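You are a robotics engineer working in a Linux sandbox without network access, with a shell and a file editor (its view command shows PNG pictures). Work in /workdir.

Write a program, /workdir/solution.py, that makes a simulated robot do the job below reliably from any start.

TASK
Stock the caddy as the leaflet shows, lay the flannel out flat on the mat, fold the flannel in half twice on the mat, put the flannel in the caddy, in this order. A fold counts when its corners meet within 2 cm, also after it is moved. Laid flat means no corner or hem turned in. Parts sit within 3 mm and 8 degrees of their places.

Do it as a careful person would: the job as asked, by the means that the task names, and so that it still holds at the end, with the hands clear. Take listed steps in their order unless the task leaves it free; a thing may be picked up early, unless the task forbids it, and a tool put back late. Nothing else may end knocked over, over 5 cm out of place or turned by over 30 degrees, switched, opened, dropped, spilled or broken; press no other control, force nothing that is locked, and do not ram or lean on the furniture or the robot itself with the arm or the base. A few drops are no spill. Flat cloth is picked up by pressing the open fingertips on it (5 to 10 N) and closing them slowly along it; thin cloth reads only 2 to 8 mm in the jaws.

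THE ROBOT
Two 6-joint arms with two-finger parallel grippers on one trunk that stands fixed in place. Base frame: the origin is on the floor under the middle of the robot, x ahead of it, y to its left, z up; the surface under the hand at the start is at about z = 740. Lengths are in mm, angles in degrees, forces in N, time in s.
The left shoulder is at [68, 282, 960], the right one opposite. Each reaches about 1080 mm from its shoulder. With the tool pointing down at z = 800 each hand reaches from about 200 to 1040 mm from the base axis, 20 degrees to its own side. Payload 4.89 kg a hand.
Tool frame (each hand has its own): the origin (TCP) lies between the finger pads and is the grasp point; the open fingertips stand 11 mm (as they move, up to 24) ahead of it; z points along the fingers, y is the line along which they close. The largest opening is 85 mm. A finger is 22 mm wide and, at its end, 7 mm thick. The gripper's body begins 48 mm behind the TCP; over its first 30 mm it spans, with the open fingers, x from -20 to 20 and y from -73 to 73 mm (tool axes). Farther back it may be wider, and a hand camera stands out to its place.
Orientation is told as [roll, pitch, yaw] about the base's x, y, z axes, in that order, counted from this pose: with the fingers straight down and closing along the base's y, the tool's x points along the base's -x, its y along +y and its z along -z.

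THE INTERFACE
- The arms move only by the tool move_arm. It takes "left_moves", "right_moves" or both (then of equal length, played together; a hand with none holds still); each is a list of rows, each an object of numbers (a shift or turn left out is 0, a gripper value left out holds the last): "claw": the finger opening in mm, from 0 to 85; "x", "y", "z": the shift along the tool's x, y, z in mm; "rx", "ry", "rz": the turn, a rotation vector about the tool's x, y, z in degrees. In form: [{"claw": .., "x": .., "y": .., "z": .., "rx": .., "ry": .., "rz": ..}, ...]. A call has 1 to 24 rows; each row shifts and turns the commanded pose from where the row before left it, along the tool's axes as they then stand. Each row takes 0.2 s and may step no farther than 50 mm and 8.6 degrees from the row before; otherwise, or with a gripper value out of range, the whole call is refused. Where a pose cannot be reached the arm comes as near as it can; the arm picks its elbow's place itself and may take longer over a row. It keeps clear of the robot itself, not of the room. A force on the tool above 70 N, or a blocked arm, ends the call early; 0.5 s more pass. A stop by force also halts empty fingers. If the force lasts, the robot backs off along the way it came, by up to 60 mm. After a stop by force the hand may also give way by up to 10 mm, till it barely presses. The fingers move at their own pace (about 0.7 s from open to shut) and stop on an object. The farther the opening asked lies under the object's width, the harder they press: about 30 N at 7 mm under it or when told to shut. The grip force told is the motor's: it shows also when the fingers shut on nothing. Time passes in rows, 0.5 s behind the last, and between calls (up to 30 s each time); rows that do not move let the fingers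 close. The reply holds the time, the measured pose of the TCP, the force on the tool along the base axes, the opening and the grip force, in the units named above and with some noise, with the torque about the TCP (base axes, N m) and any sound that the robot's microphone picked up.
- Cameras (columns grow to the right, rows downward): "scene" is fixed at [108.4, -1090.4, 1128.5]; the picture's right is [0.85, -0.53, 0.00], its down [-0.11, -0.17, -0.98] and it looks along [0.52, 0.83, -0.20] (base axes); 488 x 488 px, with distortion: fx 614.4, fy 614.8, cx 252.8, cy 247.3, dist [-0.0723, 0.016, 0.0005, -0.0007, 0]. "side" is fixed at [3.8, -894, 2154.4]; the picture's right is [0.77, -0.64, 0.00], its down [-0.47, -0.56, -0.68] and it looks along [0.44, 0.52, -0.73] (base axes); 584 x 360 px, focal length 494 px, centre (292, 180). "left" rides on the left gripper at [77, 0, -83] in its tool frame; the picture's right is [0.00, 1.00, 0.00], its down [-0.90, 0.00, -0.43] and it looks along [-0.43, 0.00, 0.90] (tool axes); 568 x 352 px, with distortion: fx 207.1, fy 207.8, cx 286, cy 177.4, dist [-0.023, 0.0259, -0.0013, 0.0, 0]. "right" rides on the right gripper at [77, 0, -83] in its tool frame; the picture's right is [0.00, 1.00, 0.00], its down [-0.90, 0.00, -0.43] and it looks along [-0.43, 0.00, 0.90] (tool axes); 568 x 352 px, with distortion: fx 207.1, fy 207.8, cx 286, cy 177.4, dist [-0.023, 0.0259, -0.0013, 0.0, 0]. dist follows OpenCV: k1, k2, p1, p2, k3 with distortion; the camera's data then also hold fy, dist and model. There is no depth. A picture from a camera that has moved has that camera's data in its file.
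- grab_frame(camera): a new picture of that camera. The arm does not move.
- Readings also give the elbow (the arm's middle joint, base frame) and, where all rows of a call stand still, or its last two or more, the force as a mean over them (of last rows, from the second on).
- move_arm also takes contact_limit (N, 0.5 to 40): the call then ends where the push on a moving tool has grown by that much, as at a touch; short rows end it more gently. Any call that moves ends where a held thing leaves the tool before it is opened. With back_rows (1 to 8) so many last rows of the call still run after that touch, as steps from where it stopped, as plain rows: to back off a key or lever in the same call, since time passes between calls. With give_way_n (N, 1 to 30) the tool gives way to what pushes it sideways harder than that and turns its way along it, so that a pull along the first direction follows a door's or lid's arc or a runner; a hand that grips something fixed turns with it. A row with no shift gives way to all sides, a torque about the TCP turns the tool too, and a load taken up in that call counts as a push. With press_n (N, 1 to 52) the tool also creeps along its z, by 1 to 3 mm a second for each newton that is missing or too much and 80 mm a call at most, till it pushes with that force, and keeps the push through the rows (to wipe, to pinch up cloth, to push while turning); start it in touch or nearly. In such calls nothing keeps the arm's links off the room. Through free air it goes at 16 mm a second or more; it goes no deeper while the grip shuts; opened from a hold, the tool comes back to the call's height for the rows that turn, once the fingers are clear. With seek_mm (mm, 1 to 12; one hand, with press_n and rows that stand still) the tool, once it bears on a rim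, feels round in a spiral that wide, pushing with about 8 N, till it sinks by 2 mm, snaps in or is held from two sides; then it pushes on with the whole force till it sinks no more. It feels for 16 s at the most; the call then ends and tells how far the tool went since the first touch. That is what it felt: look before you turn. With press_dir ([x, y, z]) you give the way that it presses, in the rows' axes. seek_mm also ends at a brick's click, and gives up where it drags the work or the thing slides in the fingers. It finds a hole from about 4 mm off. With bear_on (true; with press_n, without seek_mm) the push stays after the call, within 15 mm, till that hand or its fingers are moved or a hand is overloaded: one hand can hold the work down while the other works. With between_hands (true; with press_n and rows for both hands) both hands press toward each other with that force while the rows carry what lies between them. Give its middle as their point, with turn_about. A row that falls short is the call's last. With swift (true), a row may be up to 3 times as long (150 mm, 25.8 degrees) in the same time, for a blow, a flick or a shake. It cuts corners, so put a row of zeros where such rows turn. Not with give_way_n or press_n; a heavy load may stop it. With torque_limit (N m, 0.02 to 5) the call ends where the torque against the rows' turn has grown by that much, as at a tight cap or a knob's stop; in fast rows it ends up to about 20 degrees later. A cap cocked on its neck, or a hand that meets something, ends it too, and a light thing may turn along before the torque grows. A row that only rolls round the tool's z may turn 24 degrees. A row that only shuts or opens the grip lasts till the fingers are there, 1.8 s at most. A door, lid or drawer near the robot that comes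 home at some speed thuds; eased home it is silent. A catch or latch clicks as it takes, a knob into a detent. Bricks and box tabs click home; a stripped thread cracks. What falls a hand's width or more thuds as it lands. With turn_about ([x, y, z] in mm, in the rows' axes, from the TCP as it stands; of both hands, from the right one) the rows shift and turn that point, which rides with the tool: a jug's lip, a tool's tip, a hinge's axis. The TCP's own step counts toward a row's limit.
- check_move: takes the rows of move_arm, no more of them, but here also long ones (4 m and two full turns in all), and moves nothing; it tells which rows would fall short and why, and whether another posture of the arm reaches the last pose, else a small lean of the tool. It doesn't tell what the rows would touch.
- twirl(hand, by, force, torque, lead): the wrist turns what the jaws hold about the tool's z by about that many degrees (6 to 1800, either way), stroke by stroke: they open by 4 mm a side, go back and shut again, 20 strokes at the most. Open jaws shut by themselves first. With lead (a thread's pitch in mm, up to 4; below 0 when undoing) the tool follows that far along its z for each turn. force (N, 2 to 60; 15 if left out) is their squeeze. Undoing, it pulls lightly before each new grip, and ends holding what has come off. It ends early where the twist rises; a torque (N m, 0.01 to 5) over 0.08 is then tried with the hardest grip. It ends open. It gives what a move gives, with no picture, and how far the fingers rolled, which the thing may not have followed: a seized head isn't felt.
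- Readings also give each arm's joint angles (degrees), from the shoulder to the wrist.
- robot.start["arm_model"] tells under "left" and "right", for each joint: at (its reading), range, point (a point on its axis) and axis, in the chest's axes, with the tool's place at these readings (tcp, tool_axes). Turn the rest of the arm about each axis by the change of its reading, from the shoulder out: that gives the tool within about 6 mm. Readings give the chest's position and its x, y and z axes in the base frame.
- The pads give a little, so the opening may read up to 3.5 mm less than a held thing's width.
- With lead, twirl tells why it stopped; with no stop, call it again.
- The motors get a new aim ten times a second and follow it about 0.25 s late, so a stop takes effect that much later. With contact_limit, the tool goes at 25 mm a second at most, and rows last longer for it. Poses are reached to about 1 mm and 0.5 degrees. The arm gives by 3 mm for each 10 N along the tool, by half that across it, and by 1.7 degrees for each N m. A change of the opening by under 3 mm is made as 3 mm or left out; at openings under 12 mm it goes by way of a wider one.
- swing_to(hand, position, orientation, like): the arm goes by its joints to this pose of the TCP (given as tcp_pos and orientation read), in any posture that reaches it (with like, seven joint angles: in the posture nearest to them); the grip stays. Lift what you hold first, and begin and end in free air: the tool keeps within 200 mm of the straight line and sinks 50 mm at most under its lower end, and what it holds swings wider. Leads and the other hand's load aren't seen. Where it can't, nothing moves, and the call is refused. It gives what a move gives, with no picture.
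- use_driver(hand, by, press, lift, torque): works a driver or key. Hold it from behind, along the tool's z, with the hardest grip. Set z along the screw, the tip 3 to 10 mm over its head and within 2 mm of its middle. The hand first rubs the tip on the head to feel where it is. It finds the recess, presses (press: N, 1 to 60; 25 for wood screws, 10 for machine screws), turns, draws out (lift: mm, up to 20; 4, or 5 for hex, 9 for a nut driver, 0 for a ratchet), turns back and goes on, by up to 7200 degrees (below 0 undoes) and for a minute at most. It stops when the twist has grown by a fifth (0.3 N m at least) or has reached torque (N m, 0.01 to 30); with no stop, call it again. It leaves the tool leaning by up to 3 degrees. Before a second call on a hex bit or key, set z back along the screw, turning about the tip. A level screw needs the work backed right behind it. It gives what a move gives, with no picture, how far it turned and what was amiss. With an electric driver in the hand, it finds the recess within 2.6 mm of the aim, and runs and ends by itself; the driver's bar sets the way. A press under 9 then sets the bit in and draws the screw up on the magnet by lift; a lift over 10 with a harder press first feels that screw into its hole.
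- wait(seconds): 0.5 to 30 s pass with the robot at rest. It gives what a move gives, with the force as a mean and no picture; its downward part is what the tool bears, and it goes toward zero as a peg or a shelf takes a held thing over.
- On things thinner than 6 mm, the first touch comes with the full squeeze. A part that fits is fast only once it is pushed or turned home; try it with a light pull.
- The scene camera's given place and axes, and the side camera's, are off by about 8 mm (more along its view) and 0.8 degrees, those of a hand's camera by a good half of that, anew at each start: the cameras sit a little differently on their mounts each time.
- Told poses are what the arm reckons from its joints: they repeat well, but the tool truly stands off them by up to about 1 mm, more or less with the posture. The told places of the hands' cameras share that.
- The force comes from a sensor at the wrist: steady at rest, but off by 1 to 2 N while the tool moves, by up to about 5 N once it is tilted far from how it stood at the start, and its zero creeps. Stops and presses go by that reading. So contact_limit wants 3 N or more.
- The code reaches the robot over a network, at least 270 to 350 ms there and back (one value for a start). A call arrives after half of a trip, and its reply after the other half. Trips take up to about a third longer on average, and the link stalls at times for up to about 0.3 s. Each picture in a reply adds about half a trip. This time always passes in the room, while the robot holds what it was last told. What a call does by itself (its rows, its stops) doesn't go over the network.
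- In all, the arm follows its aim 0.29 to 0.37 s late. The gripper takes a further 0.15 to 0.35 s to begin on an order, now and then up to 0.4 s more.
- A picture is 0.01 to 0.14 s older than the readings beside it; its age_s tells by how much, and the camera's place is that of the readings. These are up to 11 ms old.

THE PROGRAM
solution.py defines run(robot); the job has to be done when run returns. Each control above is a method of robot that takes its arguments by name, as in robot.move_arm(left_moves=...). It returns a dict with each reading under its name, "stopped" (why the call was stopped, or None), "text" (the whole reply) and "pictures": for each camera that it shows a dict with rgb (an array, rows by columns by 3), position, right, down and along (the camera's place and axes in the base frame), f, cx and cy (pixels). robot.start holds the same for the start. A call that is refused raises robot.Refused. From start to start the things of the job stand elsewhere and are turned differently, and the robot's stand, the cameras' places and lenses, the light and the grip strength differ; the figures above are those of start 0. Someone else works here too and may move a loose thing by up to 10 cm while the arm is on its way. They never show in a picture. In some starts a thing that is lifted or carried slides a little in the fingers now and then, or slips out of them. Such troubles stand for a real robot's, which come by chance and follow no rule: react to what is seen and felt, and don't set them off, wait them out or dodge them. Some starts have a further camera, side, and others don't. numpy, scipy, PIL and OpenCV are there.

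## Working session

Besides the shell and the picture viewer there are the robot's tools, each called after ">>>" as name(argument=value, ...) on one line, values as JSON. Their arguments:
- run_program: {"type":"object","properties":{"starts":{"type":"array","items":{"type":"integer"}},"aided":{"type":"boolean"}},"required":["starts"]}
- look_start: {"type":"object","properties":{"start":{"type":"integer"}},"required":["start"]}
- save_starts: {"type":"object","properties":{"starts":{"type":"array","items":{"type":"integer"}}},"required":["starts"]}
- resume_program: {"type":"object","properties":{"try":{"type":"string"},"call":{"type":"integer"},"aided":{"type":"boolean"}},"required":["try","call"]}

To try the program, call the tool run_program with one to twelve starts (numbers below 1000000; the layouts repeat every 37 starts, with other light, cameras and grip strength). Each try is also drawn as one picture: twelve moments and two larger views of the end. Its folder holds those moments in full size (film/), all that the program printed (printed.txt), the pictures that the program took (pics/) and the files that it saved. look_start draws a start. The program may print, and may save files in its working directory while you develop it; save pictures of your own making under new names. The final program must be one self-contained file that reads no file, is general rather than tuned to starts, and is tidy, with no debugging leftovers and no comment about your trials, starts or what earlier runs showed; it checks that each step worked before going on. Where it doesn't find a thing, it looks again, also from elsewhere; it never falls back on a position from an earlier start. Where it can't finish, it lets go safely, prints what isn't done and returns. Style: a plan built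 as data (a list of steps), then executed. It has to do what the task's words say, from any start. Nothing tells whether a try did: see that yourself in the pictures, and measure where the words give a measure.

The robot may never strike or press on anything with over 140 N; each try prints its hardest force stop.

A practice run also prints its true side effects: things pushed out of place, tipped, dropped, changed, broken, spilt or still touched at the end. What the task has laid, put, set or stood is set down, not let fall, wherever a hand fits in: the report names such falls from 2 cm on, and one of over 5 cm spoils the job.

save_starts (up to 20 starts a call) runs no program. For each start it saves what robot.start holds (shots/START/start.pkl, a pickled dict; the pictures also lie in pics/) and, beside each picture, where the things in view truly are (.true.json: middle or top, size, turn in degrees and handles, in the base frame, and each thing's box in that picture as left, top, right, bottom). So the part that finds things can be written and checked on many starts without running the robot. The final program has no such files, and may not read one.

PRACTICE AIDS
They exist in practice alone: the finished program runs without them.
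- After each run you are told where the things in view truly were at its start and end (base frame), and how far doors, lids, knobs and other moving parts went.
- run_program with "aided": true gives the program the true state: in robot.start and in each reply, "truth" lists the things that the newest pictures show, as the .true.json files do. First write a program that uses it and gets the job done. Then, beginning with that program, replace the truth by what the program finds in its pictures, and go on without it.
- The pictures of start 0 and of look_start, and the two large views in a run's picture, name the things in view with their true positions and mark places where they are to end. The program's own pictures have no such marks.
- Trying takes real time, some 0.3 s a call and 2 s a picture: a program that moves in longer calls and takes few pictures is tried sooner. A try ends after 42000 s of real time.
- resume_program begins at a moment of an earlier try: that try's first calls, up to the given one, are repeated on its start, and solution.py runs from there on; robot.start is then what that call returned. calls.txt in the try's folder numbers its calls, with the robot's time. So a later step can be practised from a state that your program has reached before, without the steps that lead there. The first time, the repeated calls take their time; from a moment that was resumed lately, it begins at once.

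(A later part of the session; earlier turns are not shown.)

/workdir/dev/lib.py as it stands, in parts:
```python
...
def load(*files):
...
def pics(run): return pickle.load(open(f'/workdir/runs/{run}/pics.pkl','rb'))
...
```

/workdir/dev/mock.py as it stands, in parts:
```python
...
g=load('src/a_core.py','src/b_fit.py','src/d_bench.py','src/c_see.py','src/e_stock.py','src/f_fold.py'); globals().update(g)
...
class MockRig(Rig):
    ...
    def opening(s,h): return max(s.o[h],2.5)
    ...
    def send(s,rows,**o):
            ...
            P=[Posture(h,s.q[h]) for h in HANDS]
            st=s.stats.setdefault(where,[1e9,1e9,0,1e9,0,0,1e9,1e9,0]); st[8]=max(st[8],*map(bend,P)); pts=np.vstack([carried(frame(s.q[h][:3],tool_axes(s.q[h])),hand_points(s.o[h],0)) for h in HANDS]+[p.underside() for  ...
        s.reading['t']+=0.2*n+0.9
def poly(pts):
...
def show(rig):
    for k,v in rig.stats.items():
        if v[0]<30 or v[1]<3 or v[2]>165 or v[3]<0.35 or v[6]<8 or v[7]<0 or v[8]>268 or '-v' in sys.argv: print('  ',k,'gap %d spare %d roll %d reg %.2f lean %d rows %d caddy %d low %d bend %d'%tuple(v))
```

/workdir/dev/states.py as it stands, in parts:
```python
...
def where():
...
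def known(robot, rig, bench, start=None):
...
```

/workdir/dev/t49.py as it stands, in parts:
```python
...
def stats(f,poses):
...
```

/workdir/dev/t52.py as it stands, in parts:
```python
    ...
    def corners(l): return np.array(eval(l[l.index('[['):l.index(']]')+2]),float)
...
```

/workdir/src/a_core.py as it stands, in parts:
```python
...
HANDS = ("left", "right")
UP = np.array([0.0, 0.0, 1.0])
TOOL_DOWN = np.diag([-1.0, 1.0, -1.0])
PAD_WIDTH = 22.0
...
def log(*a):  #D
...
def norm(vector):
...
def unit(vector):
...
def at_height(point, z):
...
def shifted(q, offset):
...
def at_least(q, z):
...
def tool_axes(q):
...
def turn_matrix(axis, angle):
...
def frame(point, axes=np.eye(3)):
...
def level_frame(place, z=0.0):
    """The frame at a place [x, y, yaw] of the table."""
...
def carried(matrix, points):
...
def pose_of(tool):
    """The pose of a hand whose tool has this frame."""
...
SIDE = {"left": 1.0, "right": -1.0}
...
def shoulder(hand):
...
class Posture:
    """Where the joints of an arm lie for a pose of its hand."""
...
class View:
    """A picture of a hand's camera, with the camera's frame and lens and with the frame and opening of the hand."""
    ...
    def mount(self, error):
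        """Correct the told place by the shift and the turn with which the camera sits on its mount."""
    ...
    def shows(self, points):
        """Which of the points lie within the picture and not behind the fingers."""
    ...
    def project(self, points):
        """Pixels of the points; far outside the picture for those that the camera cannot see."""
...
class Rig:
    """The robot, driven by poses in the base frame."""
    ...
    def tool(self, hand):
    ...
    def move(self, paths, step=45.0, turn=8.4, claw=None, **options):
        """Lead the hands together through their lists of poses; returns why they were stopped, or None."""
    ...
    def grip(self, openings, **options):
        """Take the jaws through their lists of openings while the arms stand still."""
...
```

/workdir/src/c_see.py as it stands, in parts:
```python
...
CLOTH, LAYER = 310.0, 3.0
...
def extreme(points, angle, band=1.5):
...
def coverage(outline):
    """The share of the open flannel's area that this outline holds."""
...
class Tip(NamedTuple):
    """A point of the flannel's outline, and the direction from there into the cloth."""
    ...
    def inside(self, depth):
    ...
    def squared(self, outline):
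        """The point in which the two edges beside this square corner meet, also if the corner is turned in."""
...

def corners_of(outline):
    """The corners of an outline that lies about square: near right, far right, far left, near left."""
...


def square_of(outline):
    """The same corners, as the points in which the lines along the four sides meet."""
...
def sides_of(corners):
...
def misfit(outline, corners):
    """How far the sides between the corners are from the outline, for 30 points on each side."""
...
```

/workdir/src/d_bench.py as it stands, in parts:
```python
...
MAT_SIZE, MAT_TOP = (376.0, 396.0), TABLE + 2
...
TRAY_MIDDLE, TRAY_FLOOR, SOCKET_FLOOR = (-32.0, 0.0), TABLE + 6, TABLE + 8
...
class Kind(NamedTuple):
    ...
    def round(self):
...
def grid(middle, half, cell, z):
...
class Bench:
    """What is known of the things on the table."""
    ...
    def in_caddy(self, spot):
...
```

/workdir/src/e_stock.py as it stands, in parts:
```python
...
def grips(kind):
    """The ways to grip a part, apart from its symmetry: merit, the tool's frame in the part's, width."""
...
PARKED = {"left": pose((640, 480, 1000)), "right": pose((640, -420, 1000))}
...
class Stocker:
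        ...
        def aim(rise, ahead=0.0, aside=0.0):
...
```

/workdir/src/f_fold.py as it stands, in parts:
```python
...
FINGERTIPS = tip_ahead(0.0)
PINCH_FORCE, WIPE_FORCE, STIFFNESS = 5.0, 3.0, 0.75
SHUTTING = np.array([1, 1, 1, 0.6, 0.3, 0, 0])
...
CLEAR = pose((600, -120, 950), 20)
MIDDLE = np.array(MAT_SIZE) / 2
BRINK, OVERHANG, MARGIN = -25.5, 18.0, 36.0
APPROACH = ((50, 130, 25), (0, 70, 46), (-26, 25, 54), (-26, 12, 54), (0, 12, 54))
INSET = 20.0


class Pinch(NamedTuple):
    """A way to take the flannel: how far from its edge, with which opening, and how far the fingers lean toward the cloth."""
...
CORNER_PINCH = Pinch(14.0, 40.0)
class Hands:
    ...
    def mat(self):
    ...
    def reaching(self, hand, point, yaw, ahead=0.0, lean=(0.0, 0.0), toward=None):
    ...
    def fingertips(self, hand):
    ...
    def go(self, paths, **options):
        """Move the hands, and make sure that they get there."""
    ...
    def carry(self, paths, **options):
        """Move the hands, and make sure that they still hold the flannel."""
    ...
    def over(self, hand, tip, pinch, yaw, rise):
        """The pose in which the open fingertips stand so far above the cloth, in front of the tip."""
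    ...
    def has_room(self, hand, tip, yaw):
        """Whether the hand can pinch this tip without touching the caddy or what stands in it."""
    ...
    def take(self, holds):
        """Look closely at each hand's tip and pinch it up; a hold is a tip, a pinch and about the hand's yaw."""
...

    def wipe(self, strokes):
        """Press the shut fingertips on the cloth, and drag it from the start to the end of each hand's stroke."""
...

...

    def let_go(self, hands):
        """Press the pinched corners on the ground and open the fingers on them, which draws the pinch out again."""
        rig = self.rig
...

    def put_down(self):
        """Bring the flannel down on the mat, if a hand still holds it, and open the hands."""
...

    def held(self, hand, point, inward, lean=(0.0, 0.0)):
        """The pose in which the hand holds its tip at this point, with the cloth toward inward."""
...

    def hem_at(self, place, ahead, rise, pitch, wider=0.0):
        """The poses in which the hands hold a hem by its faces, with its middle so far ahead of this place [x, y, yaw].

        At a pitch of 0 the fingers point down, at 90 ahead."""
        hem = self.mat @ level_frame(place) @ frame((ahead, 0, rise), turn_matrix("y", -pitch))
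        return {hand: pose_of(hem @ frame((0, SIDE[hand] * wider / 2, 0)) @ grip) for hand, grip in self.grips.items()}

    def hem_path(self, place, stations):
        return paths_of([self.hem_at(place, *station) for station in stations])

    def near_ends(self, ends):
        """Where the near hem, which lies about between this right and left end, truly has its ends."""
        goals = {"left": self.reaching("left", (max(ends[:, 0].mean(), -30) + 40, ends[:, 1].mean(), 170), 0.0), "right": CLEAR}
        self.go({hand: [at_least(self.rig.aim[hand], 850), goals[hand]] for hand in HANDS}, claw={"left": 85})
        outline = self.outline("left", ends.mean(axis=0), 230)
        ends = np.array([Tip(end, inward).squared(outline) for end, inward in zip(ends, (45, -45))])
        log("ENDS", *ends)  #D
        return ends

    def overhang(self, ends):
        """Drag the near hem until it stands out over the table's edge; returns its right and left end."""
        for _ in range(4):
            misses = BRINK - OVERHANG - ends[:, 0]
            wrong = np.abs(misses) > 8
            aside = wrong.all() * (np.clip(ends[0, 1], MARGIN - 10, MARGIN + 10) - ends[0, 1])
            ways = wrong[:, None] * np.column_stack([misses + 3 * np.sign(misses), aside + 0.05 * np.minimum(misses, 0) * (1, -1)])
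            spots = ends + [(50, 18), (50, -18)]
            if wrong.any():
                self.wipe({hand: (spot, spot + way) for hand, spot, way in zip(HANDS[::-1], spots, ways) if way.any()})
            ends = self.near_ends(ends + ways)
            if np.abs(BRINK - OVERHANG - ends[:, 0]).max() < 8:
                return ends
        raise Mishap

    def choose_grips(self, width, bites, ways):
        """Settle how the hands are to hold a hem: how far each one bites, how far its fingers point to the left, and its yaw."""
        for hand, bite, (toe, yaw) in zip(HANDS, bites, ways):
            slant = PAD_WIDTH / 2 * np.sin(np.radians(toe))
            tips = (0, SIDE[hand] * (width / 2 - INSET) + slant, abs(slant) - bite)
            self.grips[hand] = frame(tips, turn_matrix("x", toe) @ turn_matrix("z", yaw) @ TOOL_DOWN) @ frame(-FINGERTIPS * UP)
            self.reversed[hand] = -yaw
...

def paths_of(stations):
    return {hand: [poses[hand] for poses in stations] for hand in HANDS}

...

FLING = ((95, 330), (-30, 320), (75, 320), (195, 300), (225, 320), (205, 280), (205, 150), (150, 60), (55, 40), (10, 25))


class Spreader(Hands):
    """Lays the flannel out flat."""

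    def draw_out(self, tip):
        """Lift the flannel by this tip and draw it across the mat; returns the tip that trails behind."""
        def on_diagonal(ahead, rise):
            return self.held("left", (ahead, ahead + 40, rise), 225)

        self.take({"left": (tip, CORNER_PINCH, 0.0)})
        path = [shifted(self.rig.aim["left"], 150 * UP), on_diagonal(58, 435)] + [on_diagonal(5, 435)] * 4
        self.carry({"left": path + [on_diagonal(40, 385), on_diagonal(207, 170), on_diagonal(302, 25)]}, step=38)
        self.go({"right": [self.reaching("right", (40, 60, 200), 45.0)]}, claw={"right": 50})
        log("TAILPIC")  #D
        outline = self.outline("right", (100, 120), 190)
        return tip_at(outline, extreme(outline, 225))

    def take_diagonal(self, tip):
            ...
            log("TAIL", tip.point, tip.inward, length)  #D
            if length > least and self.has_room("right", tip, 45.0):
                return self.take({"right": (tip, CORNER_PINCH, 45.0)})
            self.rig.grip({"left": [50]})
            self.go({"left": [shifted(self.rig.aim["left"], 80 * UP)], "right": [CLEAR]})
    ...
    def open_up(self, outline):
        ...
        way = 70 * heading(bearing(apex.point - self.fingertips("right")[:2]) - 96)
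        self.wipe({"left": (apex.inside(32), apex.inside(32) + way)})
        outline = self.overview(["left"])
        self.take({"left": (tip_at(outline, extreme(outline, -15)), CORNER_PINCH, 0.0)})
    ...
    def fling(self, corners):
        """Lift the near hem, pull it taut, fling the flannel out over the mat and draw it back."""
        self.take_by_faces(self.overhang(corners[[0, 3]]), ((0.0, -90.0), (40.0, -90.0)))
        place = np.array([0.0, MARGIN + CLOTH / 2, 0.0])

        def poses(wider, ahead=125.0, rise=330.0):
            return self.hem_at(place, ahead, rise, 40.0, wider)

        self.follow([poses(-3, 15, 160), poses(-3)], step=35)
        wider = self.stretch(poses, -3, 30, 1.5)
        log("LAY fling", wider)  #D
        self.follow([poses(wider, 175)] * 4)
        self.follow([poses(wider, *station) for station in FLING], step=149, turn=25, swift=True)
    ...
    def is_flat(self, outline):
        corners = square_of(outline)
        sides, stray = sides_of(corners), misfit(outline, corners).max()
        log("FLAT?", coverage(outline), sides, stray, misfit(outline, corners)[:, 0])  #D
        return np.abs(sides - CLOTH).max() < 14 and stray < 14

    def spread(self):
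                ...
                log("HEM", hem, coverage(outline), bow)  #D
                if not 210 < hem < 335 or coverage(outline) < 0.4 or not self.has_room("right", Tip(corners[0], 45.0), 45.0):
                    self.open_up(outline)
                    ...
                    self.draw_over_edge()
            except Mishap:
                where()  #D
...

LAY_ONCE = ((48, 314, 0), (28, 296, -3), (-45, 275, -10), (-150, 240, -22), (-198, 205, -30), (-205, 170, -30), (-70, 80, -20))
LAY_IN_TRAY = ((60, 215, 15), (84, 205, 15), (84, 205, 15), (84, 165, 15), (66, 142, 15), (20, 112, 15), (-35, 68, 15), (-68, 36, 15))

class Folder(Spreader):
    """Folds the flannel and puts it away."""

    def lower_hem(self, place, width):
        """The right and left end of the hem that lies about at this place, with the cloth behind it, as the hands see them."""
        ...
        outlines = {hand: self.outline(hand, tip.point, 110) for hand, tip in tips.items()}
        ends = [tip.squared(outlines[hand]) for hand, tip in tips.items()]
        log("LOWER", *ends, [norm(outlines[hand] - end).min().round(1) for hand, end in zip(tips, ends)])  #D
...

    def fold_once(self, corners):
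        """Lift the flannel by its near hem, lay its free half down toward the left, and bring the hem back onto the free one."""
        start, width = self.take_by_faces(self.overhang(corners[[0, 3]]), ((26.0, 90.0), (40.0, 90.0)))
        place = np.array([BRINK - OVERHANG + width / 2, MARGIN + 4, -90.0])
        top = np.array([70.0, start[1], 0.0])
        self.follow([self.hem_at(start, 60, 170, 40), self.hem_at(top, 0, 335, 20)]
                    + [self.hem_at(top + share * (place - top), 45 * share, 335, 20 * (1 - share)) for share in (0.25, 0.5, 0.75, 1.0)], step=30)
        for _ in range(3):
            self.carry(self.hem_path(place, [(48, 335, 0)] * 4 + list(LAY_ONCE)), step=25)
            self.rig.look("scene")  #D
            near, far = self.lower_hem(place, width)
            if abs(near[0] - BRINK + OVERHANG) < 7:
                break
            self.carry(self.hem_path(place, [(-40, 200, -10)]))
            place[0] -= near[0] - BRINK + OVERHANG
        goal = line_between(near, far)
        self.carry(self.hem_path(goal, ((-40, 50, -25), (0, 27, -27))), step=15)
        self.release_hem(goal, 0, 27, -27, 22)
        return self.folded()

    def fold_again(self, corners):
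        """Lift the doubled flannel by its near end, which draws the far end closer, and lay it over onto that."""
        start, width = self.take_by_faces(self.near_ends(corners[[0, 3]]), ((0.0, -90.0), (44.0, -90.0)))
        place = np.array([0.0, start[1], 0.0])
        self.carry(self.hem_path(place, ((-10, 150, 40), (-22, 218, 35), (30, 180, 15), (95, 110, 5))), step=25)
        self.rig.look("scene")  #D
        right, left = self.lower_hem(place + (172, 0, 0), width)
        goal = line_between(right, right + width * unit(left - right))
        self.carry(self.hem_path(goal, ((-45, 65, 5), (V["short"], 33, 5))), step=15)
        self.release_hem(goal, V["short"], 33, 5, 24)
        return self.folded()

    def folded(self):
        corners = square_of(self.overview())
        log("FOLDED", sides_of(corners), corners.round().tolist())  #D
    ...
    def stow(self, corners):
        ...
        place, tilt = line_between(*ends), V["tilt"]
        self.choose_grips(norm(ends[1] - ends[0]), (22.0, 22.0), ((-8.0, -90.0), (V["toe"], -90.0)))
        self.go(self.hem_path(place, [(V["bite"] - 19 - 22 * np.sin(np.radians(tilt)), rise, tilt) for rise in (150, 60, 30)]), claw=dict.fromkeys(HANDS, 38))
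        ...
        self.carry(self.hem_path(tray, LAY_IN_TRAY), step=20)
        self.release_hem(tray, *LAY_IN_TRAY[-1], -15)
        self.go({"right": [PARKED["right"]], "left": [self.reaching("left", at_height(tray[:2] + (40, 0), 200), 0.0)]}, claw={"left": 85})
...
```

```bash
cd /workdir; grep -l -i "stow" runs/*/log.txt | tr '\n' ' '; echo; for f in $(grep -l -i "stow" runs/*/log.txt); do echo "== $f"; grep -i -A2 "stow\|^FOLDED" $f | grep -v "^   t " | cut -c1-170 | tail -n 8; done | head -n 90; grep -n -A42 "def stow" dev/f_fold_v6old.txt | cut -c1-220
```

```text
runs/027_start1/log.txt runs/038_start0/log.txt runs/038_start1/log.txt runs/038_start14/log.txt runs/038_start18/log.txt runs/038_start3/log.txt runs/038_start5/log.txt runs/038_start6/log.txt runs/038_start8/log.txt runs/038_start9/log.txt 
== runs/027_start1/log.txt
STOWED
   pic 21 left [[748, 7, 747], [824, 20, 747], [849, 39, 749], [792, -149, 768]] 796.0 0.26
== runs/038_start0/log.txt
FOLDED2 [164.2 188.9 165.6 156.2] [[19.0, 25.0], [174.0, -28.0], [193.0, 160.0], [29.0, 181.0]]
   pic 50 left [[776, 265, 743], [793, 202, 743], [716, 201, 743], [718, 269, 748]] 786.0 0.27
--
HOLDS stow 2.9 2.5
   pic 51 left [[773, 269, 743], [793, 202, 743], [716, 201, 743], [720, 269, 750]] 828.0 0.2
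--
STOWED
   pic 55 left [[810, 47, 748], [840, -111, 756], [786, -118, 747], [802, 35, 747]] 821.0 0.27
== runs/038_start1/log.txt
FOLDED2 [157.6 186.  184.  175.9] [[24.0, 9.0], [180.0, -8.0], [213.0, 175.0], [29.0, 185.0]]
   pic 49 left [[802, 262, 758], [821, 281, 761], [852, 234, 748], [763, 191, 743]] 773.0 0.29
--
HOLDS stow 5.9 1.2
   pic 50 left [[805, 263, 759], [823, 282, 757], [852, 231, 744], [763, 191, 743]] 822.0 0.25
--
STOWED
   pic 54 left [[832, 54, 766], [847, 38, 763], [841, -69, 747], [803, -93, 747]] 806.0 0.31
== runs/038_start14/log.txt
FOLDED2 [204.8 263.8 147.6 168.6] [[21.0, 19.0], [202.0, -77.0], [174.0, 186.0], [27.0, 188.0]]
   pic 38 left [[774, 380, 752], [804, 223, 745], [721, 306, 743], [773, 385, 752]] 799.0 0.31
--
HOLDS stow 2.2 3.0
   pic 39 left [[763, 387, 751], [800, 222, 744], [720, 306, 743], [770, 384, 752]] 830.0 0.23
--
STOWED
   pic 43 left [[812, 142, 769], [803, -36, 755], [804, 27, 747], [807, 146, 750]] 803.0 0.31
== runs/038_start18/log.txt
FOLDED2 [194.9 204.9 143.9 160.2] [[28.0, 22.0], [219.0, -18.0], [176.0, 182.0], [32.0, 182.0]]
   pic 55 left [[764, 234, 765], [753, 223, 751], [712, 149, 743], [791, 141, 759]] 784.0 0.29
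--
HOLDS stow 7.6 2.0
   pic 56 left [[755, 249, 762], [750, 222, 755], [712, 149, 744], [791, 141, 759]] 828.0 0.21
--
STOWED
   pic 60 left [[799, 18, 763], [799, -41, 751], [784, -172, 747], [822, -154, 779]] 809.0 0.29
== runs/038_start3/log.txt
FOLDED2 [238.5 264.8 106.6 165.9] [[34.0, 18.0], [263.0, -49.0], [138.0, 184.0], [31.0, 184.0]]
   pic 50 left [[765, 192, 749], [778, 159, 743], [715, 107, 743], [827, 29, 750]] 803.0 0.29
--
HOLDS stow 2.0 2.0
   pic 51 left [[758, 195, 747], [778, 159, 743], [715, 107, 743], [821, 24, 754]] 826.0 0.22
--
STOWED
   pic 55 left [[818, -67, 758], [821, -98, 747], [799, -227, 747], [826, -232, 751]] 805.0 0.26
== runs/038_start5/log.txt
FOLDED2 [163.3 193.2 165.3 185.7] [[21.0, 8.0], [184.0, -5.0], [191.0, 188.0], [26.0, 194.0]]
   pic 43 left [[777, 290, 743], [759, 270, 754], [736, 210, 743], [795, 224, 752]] 775.0 0.3
--
HOLDS stow 4.1 3.7
   pic 44 left [[778, 295, 743], [765, 273, 755], [736, 210, 743], [794, 223, 754]] 829.0 0.24
--
STOWED
   pic 48 left [[801, 43, 747], [803, 24, 760], [836, -86, 747], [840, -54, 759]] 788.0 0.3
== runs/038_start6/log.txt
FOLDED2 [188.6 239.2 141.7 147.7] [[29.0, 31.0], [198.0, -54.0], [179.0, 185.0], [38.0, 178.0]]
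   pic 43 left [[702, 252, 743], [737, 316, 756], [775, 340, 745], [797, 252, 743]] 785.0 0.28
--
HOLDS stow 4.8 2.3
   pic 44 left [[702, 251, 743], [744, 314, 758], [766, 346, 743], [800, 253, 743]] 836.0 0.21
--
STOWED
   pic 48 left [[757, -81, 747], [801, 103, 759], [792, 115, 763], [826, -16, 795]] 820.0 0.28
== runs/038_start8/log.txt
FOLDED2 [196.3 223.9 145.2 163.7] [[28.0, 23.0], [216.0, -34.0], [174.0, 186.0], [29.0, 186.0]]
   pic 48 left [[762, 292, 743], [829, 274, 761], [826, 387, 751], [830, 379, 746]] 782.0 0.29
--
HOLDS stow 2.1 3.9
   pic 49 left [[762, 292, 744], [832, 274, 760], [817, 391, 751], [830, 379, 749]] 829.0 0.22
--
STOWED
   pic 53 left [[840, 47, 747], [871, -36, 774], [868, 142, 756], [854, 139, 749]] 802.0 0.29
== runs/038_start9/log.txt
FOLDED2 [178.4 204.9 151.3 170.2] [[30.0, 19.0], [203.0, -22.0], [189.0, 183.0], [38.0, 189.0]]
   pic 47 left [[811, 89, 760], [717, 102, 743], [781, 185, 748], [785, 177, 754]] 780.0 0.28
--
HOLDS stow 4.8 2.4
   pic 48 left [[815, 78, 753], [718, 102, 743], [784, 183, 750], [784, 174, 752]] 832.0 0.21
--
STOWED
   pic 52 left [[783, -243, 763], [785, -191, 747], [815, -47, 754], [820, -66, 758]] 803.0 0.29
356:    def stow(self, outline):
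357-        rig, bench = self.rig, self.bench
358-        self.go({"left": [PARKED["left"]]})
359-        self.take({"right": Tip(corners_of(outline, self.yaw)[0], self.yaw + 45)}, bite=28.0)
360-
361-        def over_tray(ahead, rise):
362-            return self.held("right", at_height(bench.in_caddy(TRAY_MIDDLE + ahead * heading(45)), TRAY_FLOOR + rise), bench.caddy[2] + 45)
363-
364-        lift = [self.held("right", self.fingertips("right") + way, self.yaw + 45) for way in ((25, 25, 100), (35, 35, 240))]
365-        self.carry({"right": lift + [over_tray(110, 250)] * 4}, step=25)
366-        rig.look("scene")  #D
367-        self.carry({"right": [over_tray(110, 190), over_tray(40, 130), over_tray(-45, 55), over_tray(-72, 16)]}, step=20)
368-        self.let_go(["right"])
369-        rig.move({"right": [pose(at_height(bench.in_caddy(TRAY_MIDDLE), 950))]}, claw={"right": 85})
370-        log("STOWED")  #D
371-        rig.look("right")
```

```bash
cd /workdir; cp src/f_fold.py dev/f_fold_v7.txt; python - <<'EOF'
import re
p='/workdir/src/f_fold.py'; s=open(p).read()
def sub(a,b,cnt=1):
    global s
    assert a in s, a
    s=s.replace(a,b,cnt)
def between(start,end,new):
    global s
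    i=s.index(start); j=s.index(end,i)
    s=s[:i]+new+s[j:]
sub("PINCH_FORCE, WIPE_FORCE, STIFFNESS = 5.0, 3.0, 0.75","PINCH_FORCE, WIPE_FORCE, WIPE_OPENING, STIFFNESS = 5.0, 5.5, 14.0, 0.75")
sub("BRINK, OVERHANG, MARGIN = -25.5, 18.0, 36.0\nAPPROACH = ((50, 130, 25), (0, 70, 46), (-26, 25, 54), (-26, 12, 54), (0, 12, 54))\nINSET = 20.0\n",
    "BRINK, OVERHANG, MARGIN = -25.5, 20.0, 36.0\nAPPROACH = ((50, 130, 25), (12, 75, 44), (0, 45, 50), (0, 0, 50))\n")
between("    def wipe(self, strokes):","    def let_go(",'''    def press_on(self, spots):
        """Press each hand's fingertips on the cloth at its spot [x, y, yaw]."""
        self.go({hand: [self.reaching(hand, at_height(spot, rise), spot[2], FINGERTIPS) for rise in (107, 27, 6)] for hand, spot in spots.items()},
                claw=dict.fromkeys(spots, WIPE_OPENING))
        self.rig.grip(dict.fromkeys(spots, [WIPE_OPENING] * 4), press_n=WIPE_FORCE)

    def slide(self, ways):
        """Drag the cloth along under the pressing fingertips."""
        self.go({hand: [shifted(self.rig.aim[hand], self.mat[:3, :2] @ way)] * 2 for hand, way in ways.items()}, step=8, press_n=WIPE_FORCE)

    def lift(self, hands, by):
        self.go({hand: [shifted(self.rig.aim[hand], by * UP)] for hand in hands})

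''')
between("    def put_down(self):","    def held(",'''    def park(self, hand):
        """Open the hand and take it aside; the left arm gives way where the arms would meet."""
        rig = self.rig
        rig.grip({hand: [50]})
        for _ in range(3):
            if not rig.move({hand: [at_least(rig.aim[hand], 900), PARKED[hand]]}):
                return
            rig.move({"left": [shifted(rig.aim["left"], (0, 60, 30))]})

    def put_down(self):
        """Bring the flannel down on the mat, if a hand still holds it, and open the hands."""
        rig = self.rig
        hand = next(filter(self.holds, HANDS), None)
        for other in HANDS[::-1]:
            if other != hand:
                self.park(other)
        if hand:
            rig.move({hand: [self.held(hand, station, 45) for station in ((170, 170, 430), (70, 70, 25))]})
            rig.grip({hand: [50]})

''')
between("    def hem_at(self","def paths_of(",'''    def hem_at(self, place, ahead, rise, pitch, wider=0.0):
        """The poses in which the fingertips hold a hem, with its middle so far ahead of this place [x, y, yaw].

        At a pitch of 0 the fingers point down, at 90 ahead; they are pitched more where an arm needs that to reach."""
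        for extra in range(0, 21, 2):
            hem = self.mat @ level_frame(place) @ frame((ahead, 0, rise), turn_matrix("y", -pitch - extra))
            poses = {hand: pose_of(hem @ frame((0, SIDE[hand] * wider / 2, 0)) @ grip) for hand, grip in self.grips.items()}
            if all(Posture(hand, q).spare > 4 for hand, q in poses.items()):
                break
        return poses

    def hem_path(self, place, stations):
        return paths_of([self.hem_at(place, *station) for station in stations])

    def near_ends(self, ends):
        """Where the near hem, which lies about between this right and left end, truly has its ends."""
        goals = {"left": self.reaching("left", (max(ends[:, 0].mean(), -30) + 40, ends[:, 1].mean(), 170), 0.0), "right": CLEAR}
        self.go({hand: [at_least(self.rig.aim[hand], 850), goals[hand]] for hand in HANDS}, claw={"left": 85})
        outline = self.outline("left", ends.mean(axis=0), 230)
        ends = np.array([near_corner(outline, SIDE[hand]) for hand in HANDS[::-1]])
        log("ENDS", *ends)  #D
        return ends

    def overhang(self, ends):
        """Drag the near hem until it stands out over the table's edge; returns its right and left end."""
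        hands = HANDS[::-1]

        def look():
            ends = np.array([near_corner(self.outline(hand, self.fingertips(hand) - (30, 0, 0), 110), SIDE[hand]) for hand in hands])
            log("ENDS", *ends)  #D
            return ends, BRINK - OVERHANG - ends[:, 0]

        for behind, inset in ((52, 32), (62, 45), (44, 58)):
            self.press_on({hand: (end[0] + behind, end[1] - SIDE[hand] * inset, -45 * SIDE[hand]) for hand, end in zip(hands, ends)})
            misses = BRINK - OVERHANG - ends[:, 0]
            for _ in range(3):
                slack = np.clip(CLOTH - norm(ends[1] - ends[0]), 0, 16)
                self.slide({hand: (max(miss, -8 - self.fingertips(hand)[0]), SIDE[hand] * slack / 2) for hand, miss in zip(hands, misses)})
                ends, misses = look()
                if np.abs(misses).max() < 4:
                    break
            self.lift(hands, 45)
            ends, misses = look()
            if np.abs(misses).max() < 7:
                return ends
        raise Mishap

    def choose_grips(self, span, ways):
        """Settle how the hands are to hold a hem, so far apart: how far each one's fingers point to the left, and its yaw."""
        self.grips = {}
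        for hand, (toe, yaw) in zip(HANDS, ways):
            slant = PAD_WIDTH / 2 * np.sin(np.radians(toe))
            tips = (0, SIDE[hand] * span / 2 + slant, abs(slant))
            self.grips[hand] = frame(tips, turn_matrix("x", toe) @ turn_matrix("z", yaw) @ TOOL_DOWN) @ frame(-FINGERTIPS * UP)
            self.reversed[hand] = -yaw

    def take_by_faces(self, ends, ways):
        """Take the overhanging hem by its faces, close to its right and left end.

        Returns the place of the grip, the hem's length, and how far the right and the left hand bite."""
        for inset in (20, 32):
            place, width = np.array([BRINK - 1.5, ends[:, 1].mean(), 0.0]), norm(ends[1] - ends[0])
            self.choose_grips(width - 2 * inset, ways)
            self.go(self.hem_path(place, APPROACH), claw=dict.fromkeys(HANDS, 85))
            self.rig.grip(dict.fromkeys(HANDS, [30, 0]))
            log("HOLDS faces", self.rig.opening("left"), self.rig.opening("right"), place[0] - ends[::-1, 0])  #D
            if all(map(self.holds, HANDS)):
                self.carry(self.hem_path(place, [(10, 40, 50)]))
                return place, width, place[0] - ends[:, 0]
            for hand in HANDS: self.rig.look(hand)  #D
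            self.rig.grip(dict.fromkeys(HANDS, [85]))
            self.go(self.hem_path(place, APPROACH[-2::-1]))
            ends = self.near_ends(ends)
        raise Mishap

    def release_hem(self, place, ahead, rise, pitch, way):
        """Open the fingers at this station and take them that way off the hem."""
        for hand in self.grips: self.rig.look(hand)  #D
        self.rig.grip(dict.fromkeys(self.grips, [15]))
        self.go(self.hem_path(place, [(ahead + way, rise, pitch), (ahead + way, rise + 40, pitch), (ahead, 125, np.clip(pitch, -15, 25))]), step=20)


''')
sub("    return {hand: [poses[hand] for poses in stations] for hand in HANDS}","    return {hand: [poses[hand] for poses in stations] for hand in stations[0]}")
between("FLING = (","\n\n\nclass Spreader","FLING = ((106, 317), (-19, 307), (86, 307), (206, 287), (236, 307), (216, 267), (216, 137), (161, 47), (66, 28), (21, 16))")
sub("(ahead, ahead + 40, rise), 225)","(ahead, ahead + 15, rise), 225)")
sub("on_diagonal(58, 435)] + [on_diagonal(5, 435)] * 4","on_diagonal(75, 435)] + [on_diagonal(25, 435)] * 4")
sub("[on_diagonal(40, 385), on_diagonal(207, 170), on_diagonal(302, 25)]","[on_diagonal(60, 385), on_diagonal(227, 170), on_diagonal(322, 25)]")
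sub("""            if length > least and self.has_room("right", tip, 45.0):
                return self.take({"right": (tip, CORNER_PINCH, 45.0)})
""","""            if length > least and tip.point[0] < 0:
                way = (12 - tip.point[0]) * 1.2 * unit(self.fingertips("left")[:2] - tip.point)
                self.carry({"left": [self.held("left", self.fingertips("left") + at_height(way, 0), 225)]}, step=20)
                tip = self.tail()
            if length > least and self.has_room("right", tip, 45.0):
                return self.take({"right": (tip, CORNER_PINCH._replace(lean=15.0 * (tip.point[1] > 100)), 45.0)})
""")
sub("""        log("TAILPIC")  #D
        outline = self.outline("right", (100, 120), 190)
""","""        return self.tail()

    def tail(self):
        log("TAILPIC")  #D
        outline = self.outline("right", (100, 120), 190)
""")
sub("""        self.wipe({"left": (apex.inside(32), apex.inside(32) + way)})
""","""        self.press_on({"left": at_height(apex.inside(34), 0.0)})
        self.slide({"left": way})
""")
sub("((0.0, -90.0), (40.0, -90.0)))\n        place = np.array([0.0, MARGIN + CLOTH / 2, 0.0])\n\n        def poses(wider, ahead=125.0, rise=330.0):",
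    "((15.0, -90.0), (40.0, -90.0)))\n        place = np.array([0.0, MARGIN + CLOTH / 2, 0.0])\n\n        def poses(wider, ahead=136.0, rise=317.0):")
sub("poses(-3, 15, 160)","poses(-3, 26, 147)"); sub("poses(wider, 175)","poses(wider, 186)")
sub("""        corners = square_of(outline)
        sides, stray = sides_of(corners), misfit(outline, corners).max()
        log("FLAT?", coverage(outline), sides, stray, misfit(outline, corners)[:, 0])  #D
        return np.abs(sides - CLOTH).max() < 14 and stray < 14
""","""        corners = square_of(outline)
        sides, strays = sides_of(corners), misfit(outline, corners)
        log("FLAT?", coverage(outline), sides, strays.max(), strays[:, 0])  #D
        return np.abs(sides - CLOTH).max() < 14 and strays.max() < 12 and strays[:, 0].max() < 7.5
""")
between("                if not 210 < hem < 335","            except Mishap:","""                opened = 210 < hem < 335 and coverage(outline) > 0.4
                if opened and hem > 285 and bow < 14 and corners[0, 1] > -12:
                    self.fling(corners)
                    flings += 1  #D
                elif opened and self.has_room("right", Tip(corners[0], 45.0), 45.0):
                    self.take_near_hem(corners)
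                    self.draw_over_edge()
                else:
                    self.open_up(outline)
                    self.draw_over_edge()
""")
between("LAY_ONCE = (","\n\n\nclass Folder","""LAY_ONCE = ((48, 297, 0), (27, 279, -3), (-48, 258, -10), (-156, 224, -22), (-206, 190, -30), (-213, 155, -30), (-76, 64, -20))
LAY_IN_TRAY = ((66, 194, 15), (90, 184, 15), (90, 184, 15), (90, 144, 15), (72, 121, 15), (26, 91, 15), (-29, 47, 15), (-62, 15, 15))""")
between("    def fold_once(self","    def folded(self",'''    def fold_once(self, corners):
        """Lift the flannel by its near hem, lay its free half down toward the left, and bring the hem back onto the free one."""
        start, width, bites = self.take_by_faces(self.overhang(corners[[0, 3]]), ((26.0, 90.0), (40.0, 90.0)))
        place = np.array([BRINK - OVERHANG + 8 + width / 2, MARGIN + 4, -90.0])
        top = np.array([70.0, start[1], 0.0])
        self.follow([self.hem_at(start, 55, 157, 40), self.hem_at(top, 0, 318, 20)]
                    + [self.hem_at(top + share * (place - top), 45 * share, 318, 20 * (1 - share)) for share in (0.25, 0.5, 0.75, 1.0)], step=30)
        for last in (False, False, True):
            self.carry(self.hem_path(place, [(48, 318, 0)] * 4 + list(LAY_ONCE)), step=25)
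            self.rig.look("scene")  #D
            ends = self.lower_hem(place, width)
            miss = BRINK - OVERHANG - 2 - ends[0, 0]
            if abs(miss) < 8 or last:
                break
            self.carry(self.hem_path(place, [(-43, 183, -10)]))
            place[0] += 0.75 * miss
        goal = line_between(*ends + np.outer(bites + V["short1"], (0, 1)))
        self.carry(self.hem_path(goal, ((-35, 36, -25), (0, 16, -27))), step=15)
        self.release_hem(goal, 0, 16, -27, V["way1"])
        return self.folded()

    def fold_again(self, corners):
        """Lift the doubled flannel by its near end, which draws the far end closer, and lay it over onto that."""
        start, width, bites = self.take_by_faces(self.near_ends(corners[[0, 3]]), ((0.0, -90.0), (44.0, -90.0)))
        place = np.array([0.0, start[1], 0.0])
        self.carry(self.hem_path(place, ((1, 137, 40), (-20, 208, 35), (13, 178, 5))), step=25)
        self.rig.look("scene")  #D
        right, left = self.lower_hem(place + (168, 0, 0), width)
        goal = line_between(*[right, right + width * unit(left - right)] - np.outer(bites + V["short2"], (1, 0)))
        self.carry(self.hem_path(goal, ((-70, 105, 5), (-30, 48, 5), (0, 19, 5))), step=15)
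        self.release_hem(goal, 0, 19, 5, V["way2"])
        return self.folded()

''')
sub("        ends = [tip.squared(outlines[hand]) for hand, tip in tips.items()]","        ends = np.array([tip.squared(outlines[hand]) for hand, tip in tips.items()])")
between("        self.choose_grips(norm(ends[1] - ends[0]), (22.0","        self.release_hem(tray",'''        if V["toe"]:  #D
            self.choose_grips(norm(ends[1] - ends[0]) - 40, ((-8.0, -90.0), (V["toe"], -90.0)))
        else:  #D
            self.choose_grips(0.0, ((0.0, -90.0),))  #D
            self.park("right")  #D
        self.go(self.hem_path(place, [(V["bite"] - 19, rise, tilt) for rise in (130, 40, 10)]), claw=dict.fromkeys(self.grips, 38))
        self.rig.look("left")  #D
        if V["sided"]:  #D
            self.one_sided(dict.fromkeys(self.grips, 1), (38, 30, 22, 14, 0))
        else:  #D
            self.rig.grip(dict.fromkeys(self.grips, 38 * SHUTTING), press_n=4.0)  #D
        log("HOLDS stow", self.rig.opening("left"), self.rig.opening("right"))  #D
        self.rig.look("left")  #D
        tray = self.bench.in_caddy(TRAY_MIDDLE)
        tray = at_height(carried(np.linalg.inv(self.mat), at_height(tray, MAT_TOP)), tray[2] - self.bench.mat[2])
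        self.carry(self.hem_path(place, ((35, 28, 0), (57, 78, 5), (106, 149, 15), (111, 194, 15))), step=25)
        self.rig.look("scene")  #D
        self.carry(self.hem_path(tray, LAY_IN_TRAY), step=20)
''')
open(p,'w').write(s)
p='/workdir/src/c_see.py'; s=open(p).read()
sub("def corners_of(outline):",'''def near_corner(outline, side):
    """The square corner of the outline that lies nearest to the robot, on the left (1) or on the right (-1)."""
    return Tip(extreme(outline, 180 - 45 * side), -45 * side).squared(outline)


def corners_of(outline):''')
open(p,'w').write(s)
p='/workdir/dev/mock.py'; s=open(p).read()
sub("[1e9,1e9,0,1e9,0,0,1e9,1e9,0]);","[1e9,1e9,0,1e9,0,0,1e9,1e9,0,1e9]); st[9]=min(st[9],*[norm((p.forearm_end-shoulder(h))[:2]) for p,h in zip(P,HANDS)]);")
sub("or v[8]>268 or","or v[8]>268 or v[9]<208 or"); sub("bend %d'%","bend %d body %d'%")
open(p,'w').write(s)
EOF
cat > dev/exp16.py <<'EOF'


LIMIT = 380
KEYS = ("short1", "way1", "short2", "way2", "sided", "tilt", "bite", "toe")
VARIANTS = {0: (0, 22, 5, 22, 1, -8, 30, 30), 1: (-5, 22, 5, 15, 1, -8, 30, 0), 3: (0, 15, 0, 22, 0, -8, 30, 25), 5: (-5, 15, 10, 22, 1, -8, 30, 25),
            6: (3, 22, 5, 22, 1, 0, 30, 0), 8: (0, 22, 5, 15, 1, 0, 30, 30), 9: (-5, 22, 0, 15, 1, -8, 25, 25), 13: (0, 15, 10, 22, 0, -8, 30, 0),
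            14: (3, 15, 5, 22, 1, 0, 25, 30), 15: (0, 22, 0, 22, 1, -8, 25, 0), 18: (-5, 22, 5, 22, 1, -8, 34, 25), 24: (0, 15, 5, 15, 1, -8, 34, 0)}
V = {"flings": 3, **dict(zip(KEYS, VARIANTS[0]))}


def run(robot):
    rig, bench = Rig(robot), Bench()
    folder = Folder(rig, bench)
    try:
        V.update(zip(KEYS, VARIANTS[known(robot, rig, bench)]))
        log("VARIANT", V)
        rig.move({hand: [at_least(rig.aim[hand], 930), PARKED[hand]] for hand in HANDS})
        folder.stow(folder.fold_again(folder.fold_once(folder.spread())))
    except (Mishap, Failed, robot.Refused):
        where()
        log(__import__("sys").exc_info()[1])
        rig.look("scene")
    finally:
        pickle.dump(_PICS, open("pics.pkl", "wb"))
EOF
cat > dev/t55.py <<'EOF'
from mock import *
exec(open('/workdir/dev/states.py').read(),g); exec(open('/workdir/dev/'+sys.argv[1]).read(),g); g['where']=lambda: print(traceback.format_exc())
Tip.refound=lambda s,o: s; Tip.squared=lambda s,o: s.point
R=lambda x,y,a,b: poly([(x,y),(x+a,y),(x+a,y+b),(x,y+b)])
for cxy in [(813,-40),(813,60),(763,-140),(763,60),(813,-90),(763,-40)]:
  for toe in (30,0):
    V=g['V']; V['toe']=toe
    rig=MockRig(); b=bench(*cxy); f=Folder(rig,b)
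    outs=[]; last=[None]
    def outline(h,s,half):
        if half==300: last[0]=outs.pop(0); return last[0]
        if half==230: return last[0]
        return R(-45.5,35,310,310)
    f.outline=outline
    rig.q['left']=f.reaching("left",(140,180,360),0.0); rig.q['right']=CLEAR.copy(); rig.aim=dict(rig.q)
    outs[:]=[R(30,35,220,310),R(10,35,310,310), R(-45,40,310,155),R(10,40,155,155),R(25,25,155,155)]
    if toe: print(cxy); c=f.fold_again(f.fold_once(f.spread()))
    else: last[0]=outs[3]; c=corners_of(last[0])
    f.stow(c)
    show(rig)
  print('   t',round(rig.reading['t']))
EOF
cd dev; python t55.py exp16.py
```

```text
(813, -40)
   release_hem<stow gap 41 spare 215 roll 96 reg 0.88 lean 33 rows 8 caddy 4 low 11 bend 163 body 505
   release_hem<stow gap 273 spare 162 roll 63 reg 0.99 lean 14 rows 8 caddy 4 low 11 bend 142 body 464
   t 31
(813, 60)
   release_hem<stow gap 41 spare 247 roll 106 reg 0.90 lean 33 rows 8 caddy 4 low 11 bend 164 body 524
   release_hem<stow gap 373 spare 219 roll 70 reg 1.00 lean 14 rows 8 caddy 4 low 11 bend 149 body 464
   t 31
(763, -140)
   release_hem<stow gap 41 spare 196 roll 85 reg 0.86 lean 33 rows 8 caddy 4 low 11 bend 164 body 426
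   release_hem<stow gap 175 spare 133 roll 54 reg 0.99 lean 14 rows 8 caddy 4 low 11 bend 137 body 464
   t 31
(763, 60)
   release_hem<stow gap 41 spare 278 roll 107 reg 0.91 lean 33 rows 8 caddy 4 low 11 bend 169 body 478
   release_hem<stow gap 375 spare 261 roll 68 reg 1.00 lean 14 rows 8 caddy 4 low 11 bend 153 body 464
   t 31
(813, -90)
   release_hem<stow gap 41 spare 187 roll 91 reg 0.87 lean 33 rows 8 caddy 4 low 11 bend 162 body 489
   release_hem<stow gap 223 spare 131 roll 59 reg 0.99 lean 14 rows 8 caddy 4 low 11 bend 137 body 464
   t 31
(763, -40)
   release_hem<stow gap 41 spare 256 roll 97 reg 0.88 lean 33 rows 8 caddy 4 low 11 bend 168 body 456
   release_hem<stow gap 275 spare 201 roll 61 reg 0.99 lean 14 rows 8 caddy 4 low 11 bend 146 body 464
   t 31
```

```bash
cd /workdir/dev; python t55.py exp16.py -v | awk '/^\(/{print; next} /take_by_faces|fold_again|release_hem<fold|press_on|slide/' | awk '/^\(/{k=($0 ~ /763, 60|813, 60/)} k' | cut -c1-150
cat > t56.py <<'EOF'
from t49 import *
import pickle
P=pickle.load(open('/workdir/runs/041_start8/pics.pkl','rb'))
def view_at(hand,q,opening=1.6):
    d=next(p for p in P if p['cam']==hand); v=View(d,hand,d['tool'],opening); eye=np.linalg.inv(d['tool'])@v.told
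    v.tool=frame(q[:3],tool_axes(q)); v.told=v.tool@eye; v.mount(np.zeros(6)); return v
for cxy in [(813,60),(763,60),(813,-90)]:
    rig=MockRig(); b=bench(*cxy); f=Folder(rig,b); print(cxy)
    L=f.held('left',(322,337,25),225); print(' L',L)
    for x,y in [(0,60),(0,100),(0,130),(0,160),(60,100),(60,140)]:
        out=[]
        for lean in (0,15,25):
            out.append(min(stats(f,{'left':L,'right':f.over('right',Tip(np.array([x,y],float),45.),Pinch(14,40,lean),45.,r)})[0] for r in (0,75,130)))
        print('  ',x,y,np.round(out))
    print('  tailpic',stats(f,{'left':L,'right':f.reaching("right",(40,60,200),45.0)})[0])
f.choose_grips(115,((0,-90),(44,-90)))
for st in [(13,178,5),(13,178,0),(30,165,0),(0,190,10),(50,150,0)]:
    poses=f.hem_at(np.array([0,120,0.]),*st)
    for hand,y in (('right',42),('left',198)):
        v=view_at(hand,poses[hand]); G=grid((168,y),(45,45),15.,3.)
        print(st,hand,' '.join(''.join('#' if k else '.' for k in r) for r in v.shows(carried(f.mat,G))), v.project(carried(f.mat,[168,y,3])))
EOF
python t56.py
```

```text
(813, 60)
   press_on<overhang<fling<spread gap 166 spare 15 roll 64 reg 1.00 lean 14 rows 17 caddy 43 low 3 bend 133 body 528
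   slide<overhang<fling<spread gap 163 spare 21 roll 67 reg 1.00 lean 12 rows 11 caddy 43 low 3 bend 140 body 484
   take_by_faces<fling<spread gap 140 spare 71 roll 123 reg 0.94 lean 60 rows 29 caddy 42 low 1 bend 240 body 273
   press_on<overhang<fold_once gap 156 spare 10 roll 65 reg 1.00 lean 10 rows 17 caddy 45 low 4 bend 135 body 528
   slide<overhang<fold_once gap 154 spare 17 roll 67 reg 1.00 lean 8 rows 9 caddy 45 low 4 bend 140 body 484
   take_by_faces<fold_once gap 114 spare 53 roll 76 reg 0.94 lean 60 rows 31 caddy 35 low 1 bend 242 body 287
   release_hem<fold_once gap 81 spare 147 roll 50 reg 0.87 lean 46 rows 9 caddy 15 low 9 bend 187 body 609
   near_ends<fold_again gap 331 spare 93 roll 8 reg 1.00 lean 0 rows 7 caddy 130 low 159 bend 121 body 487
   take_by_faces<fold_again gap 56 spare 75 roll 123 reg 0.91 lean 62 rows 26 caddy 51 low 1 bend 239 body 264
   fold_again gap 56 spare 37 roll 128 reg 0.81 lean 61 rows 28 caddy 31 low 18 bend 223 body 282
   release_hem<fold_again gap 56 spare 20 roll 123 reg 0.80 lean 44 rows 9 caddy 31 low 17 bend 138 body 595
   overview<folded<fold_again gap 56 spare 37 roll 123 reg 0.81 lean 44 rows 18 caddy 94 low 123 bend 131 body 503
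(763, 60)
   press_on<overhang<fling<spread gap 146 spare 12 roll 66 reg 1.00 lean 5 rows 17 caddy 47 low 4 bend 137 body 510
   slide<overhang<fling<spread gap 142 spare 19 roll 69 reg 1.00 lean 3 rows 11 caddy 47 low 4 bend 144 body 434
   take_by_faces<fling<spread gap 135 spare 34 roll 124 reg 0.95 lean 60 rows 29 caddy 42 low 1 bend 250 body 218
   press_on<overhang<fold_once gap 141 spare 15 roll 67 reg 1.00 lean 3 rows 16 caddy 48 low 5 bend 139 body 490
   slide<overhang<fold_once gap 137 spare 23 roll 69 reg 1.00 lean 1 rows 9 caddy 48 low 5 bend 144 body 434
   take_by_faces<fold_once gap 114 spare 53 roll 74 reg 0.95 lean 60 rows 31 caddy 35 low 1 bend 252 body 233
   release_hem<fold_once gap 81 spare 188 roll 52 reg 0.87 lean 46 rows 9 caddy 15 low 9 bend 190 body 580
   near_ends<fold_again gap 326 spare 136 roll 8 reg 1.00 lean 0 rows 7 caddy 130 low 159 bend 123 body 436
   take_by_faces<fold_again gap 56 spare 23 roll 125 reg 0.92 lean 62 rows 26 caddy 51 low 1 bend 249 body 209
   fold_again gap 56 spare 34 roll 130 reg 0.81 lean 61 rows 28 caddy 31 low 18 bend 230 body 228
   release_hem<fold_again gap 56 spare 60 roll 125 reg 0.81 lean 44 rows 9 caddy 31 low 17 bend 148 body 545
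   overview<folded<fold_again gap 56 spare 76 roll 125 reg 0.81 lean 44 rows 18 caddy 94 low 123 bend 139 body 503
(813, 60)
 L [ 966.2  543.9  791.1    2.     0.3 -135. ]
   0 60 [ 98. 103. 109.]
   0 100 [71. 72. 76.]
   0 130 [51. 51. 53.]
   0 160 [30. 30. 30.]
   60 100 [113. 113. 115.]
   60 140 [87. 87. 87.]
  tailpic 131.27281063894208
(763, 60)
 L [ 917.   544.   791.1    0.     0.  -135. ]
   0 60 [ 81.  90. 108.]
   0 100 [54. 56. 71.]
   0 130 [33. 33. 44.]
   0 160 [12. 13. 18.]
   60 100 [ 95.  96. 100.]
   60 140 [69. 69. 69.]
  tailpic 112.38122196925639
(813, -90)
 L [ 967.   394.   791.1    0.     0.  -135. ]
   0 60 [161. 173. 183.]
   0 100 [130. 139. 148.]
   0 130 [107. 115. 122.]
   0 160 [85. 93. 97.]
   60 100 [161. 174. 180.]
   60 140 [132. 143. 150.]
  tailpic 191.70874424464012
(13, 178, 5) right ....... ....... ......# ......# ......# .....## .....## [379.6 252.9]
(13, 178, 5) left ####### ####### ####### ####### ####### ####### ####### [384.8 123. ]
(13, 178, 0) right ....... ......# ......# .....## .....## ....### ....### [394.6 253.1]
(13, 178, 0) left ####### ####### ####### ####### ####### ####### ####### [400.6 124.9]
(30, 165, 0) right ....... ....... ......# ......# .....## .....## ....### [386.9 253.4]
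(30, 165, 0) left ####### ####### ####### ####### ####### ####### ####### [392.5 126.9]
(0, 190, 10) right ....... ....... ....... ....... ......# ......# .....## [368.9 252.5]
(0, 190, 10) left ####### ####### ####### ####### ####### ####### ####### [373.5 119.8]
(50, 150, 0) right ....... ....... ......# ......# .....## .....## ....### [376.9 253.8]
(50, 150, 0) left ####### ####### ####### ####### ####### ####### ####### [382.  129.5]
```

```bash
cd /workdir/dev; cat > t57.py <<'EOF'
exec(open('t56.py').read().split('for cxy in')[0])
rig=MockRig(); b=bench(813,60); f=Folder(rig,b)
f.choose_grips(115,((0,-90),(44,-90)))
for st in [(13,178,5),(13,178,0),(13,178,-8),(40,160,0),(60,130,0)]:
    poses=f.hem_at(np.array([0,120,0.]),*st)
    for hand,y in (('left',42),):
        v=view_at(hand,poses[hand]); G=grid((168,y),(60,45),15.,3.)
        print(st,hand,' '.join(''.join('#' if k else '.' for k in r) for r in v.shows(carried(f.mat,G))), v.project(carried(f.mat,[168,y,3])), stats(f,poses)[:3])
EOF
python t57.py; python pq.py 2 1.0 f 041_start8:34,35,31,32
```

```text
(13, 178, 5) left .....## ....### ....### ...#### ...#### ..##### .###### .###### ####### [366.2 214.8] (np.float64(57.52606019026881), np.float64(308.1686122927858), np.float64(132.2522622625827))
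(13, 178, 0) left ....### ....### ...#### ...#### ..##### ..##### .###### .###### ####### [378.3 219.3] (np.float64(57.526060190268765), np.float64(282.8982260001916), np.float64(121.18183699025758))
(13, 178, -8) left ....### ....### ...#### ...#### ..##### ..##### ..##### .###### .###### [398.6 228.3] (np.float64(57.52606019026875), np.float64(242.96082221585777), np.float64(102.85308398411576))
(40, 160, 0) left ......# ......# .....## ....### ....### ...#### ...#### ..##### ..##### [366.  226.2] (np.float64(57.526060190268765), np.float64(264.7821972352301), np.float64(103.49184463008783))
(60, 130, 0) left ....... ....... ....... ......# ......# .....## .....## ....### ....### [359.5 239.4] (np.float64(57.526060190268765), np.float64(256.0439545694278), np.float64(91.55965085274738))
```

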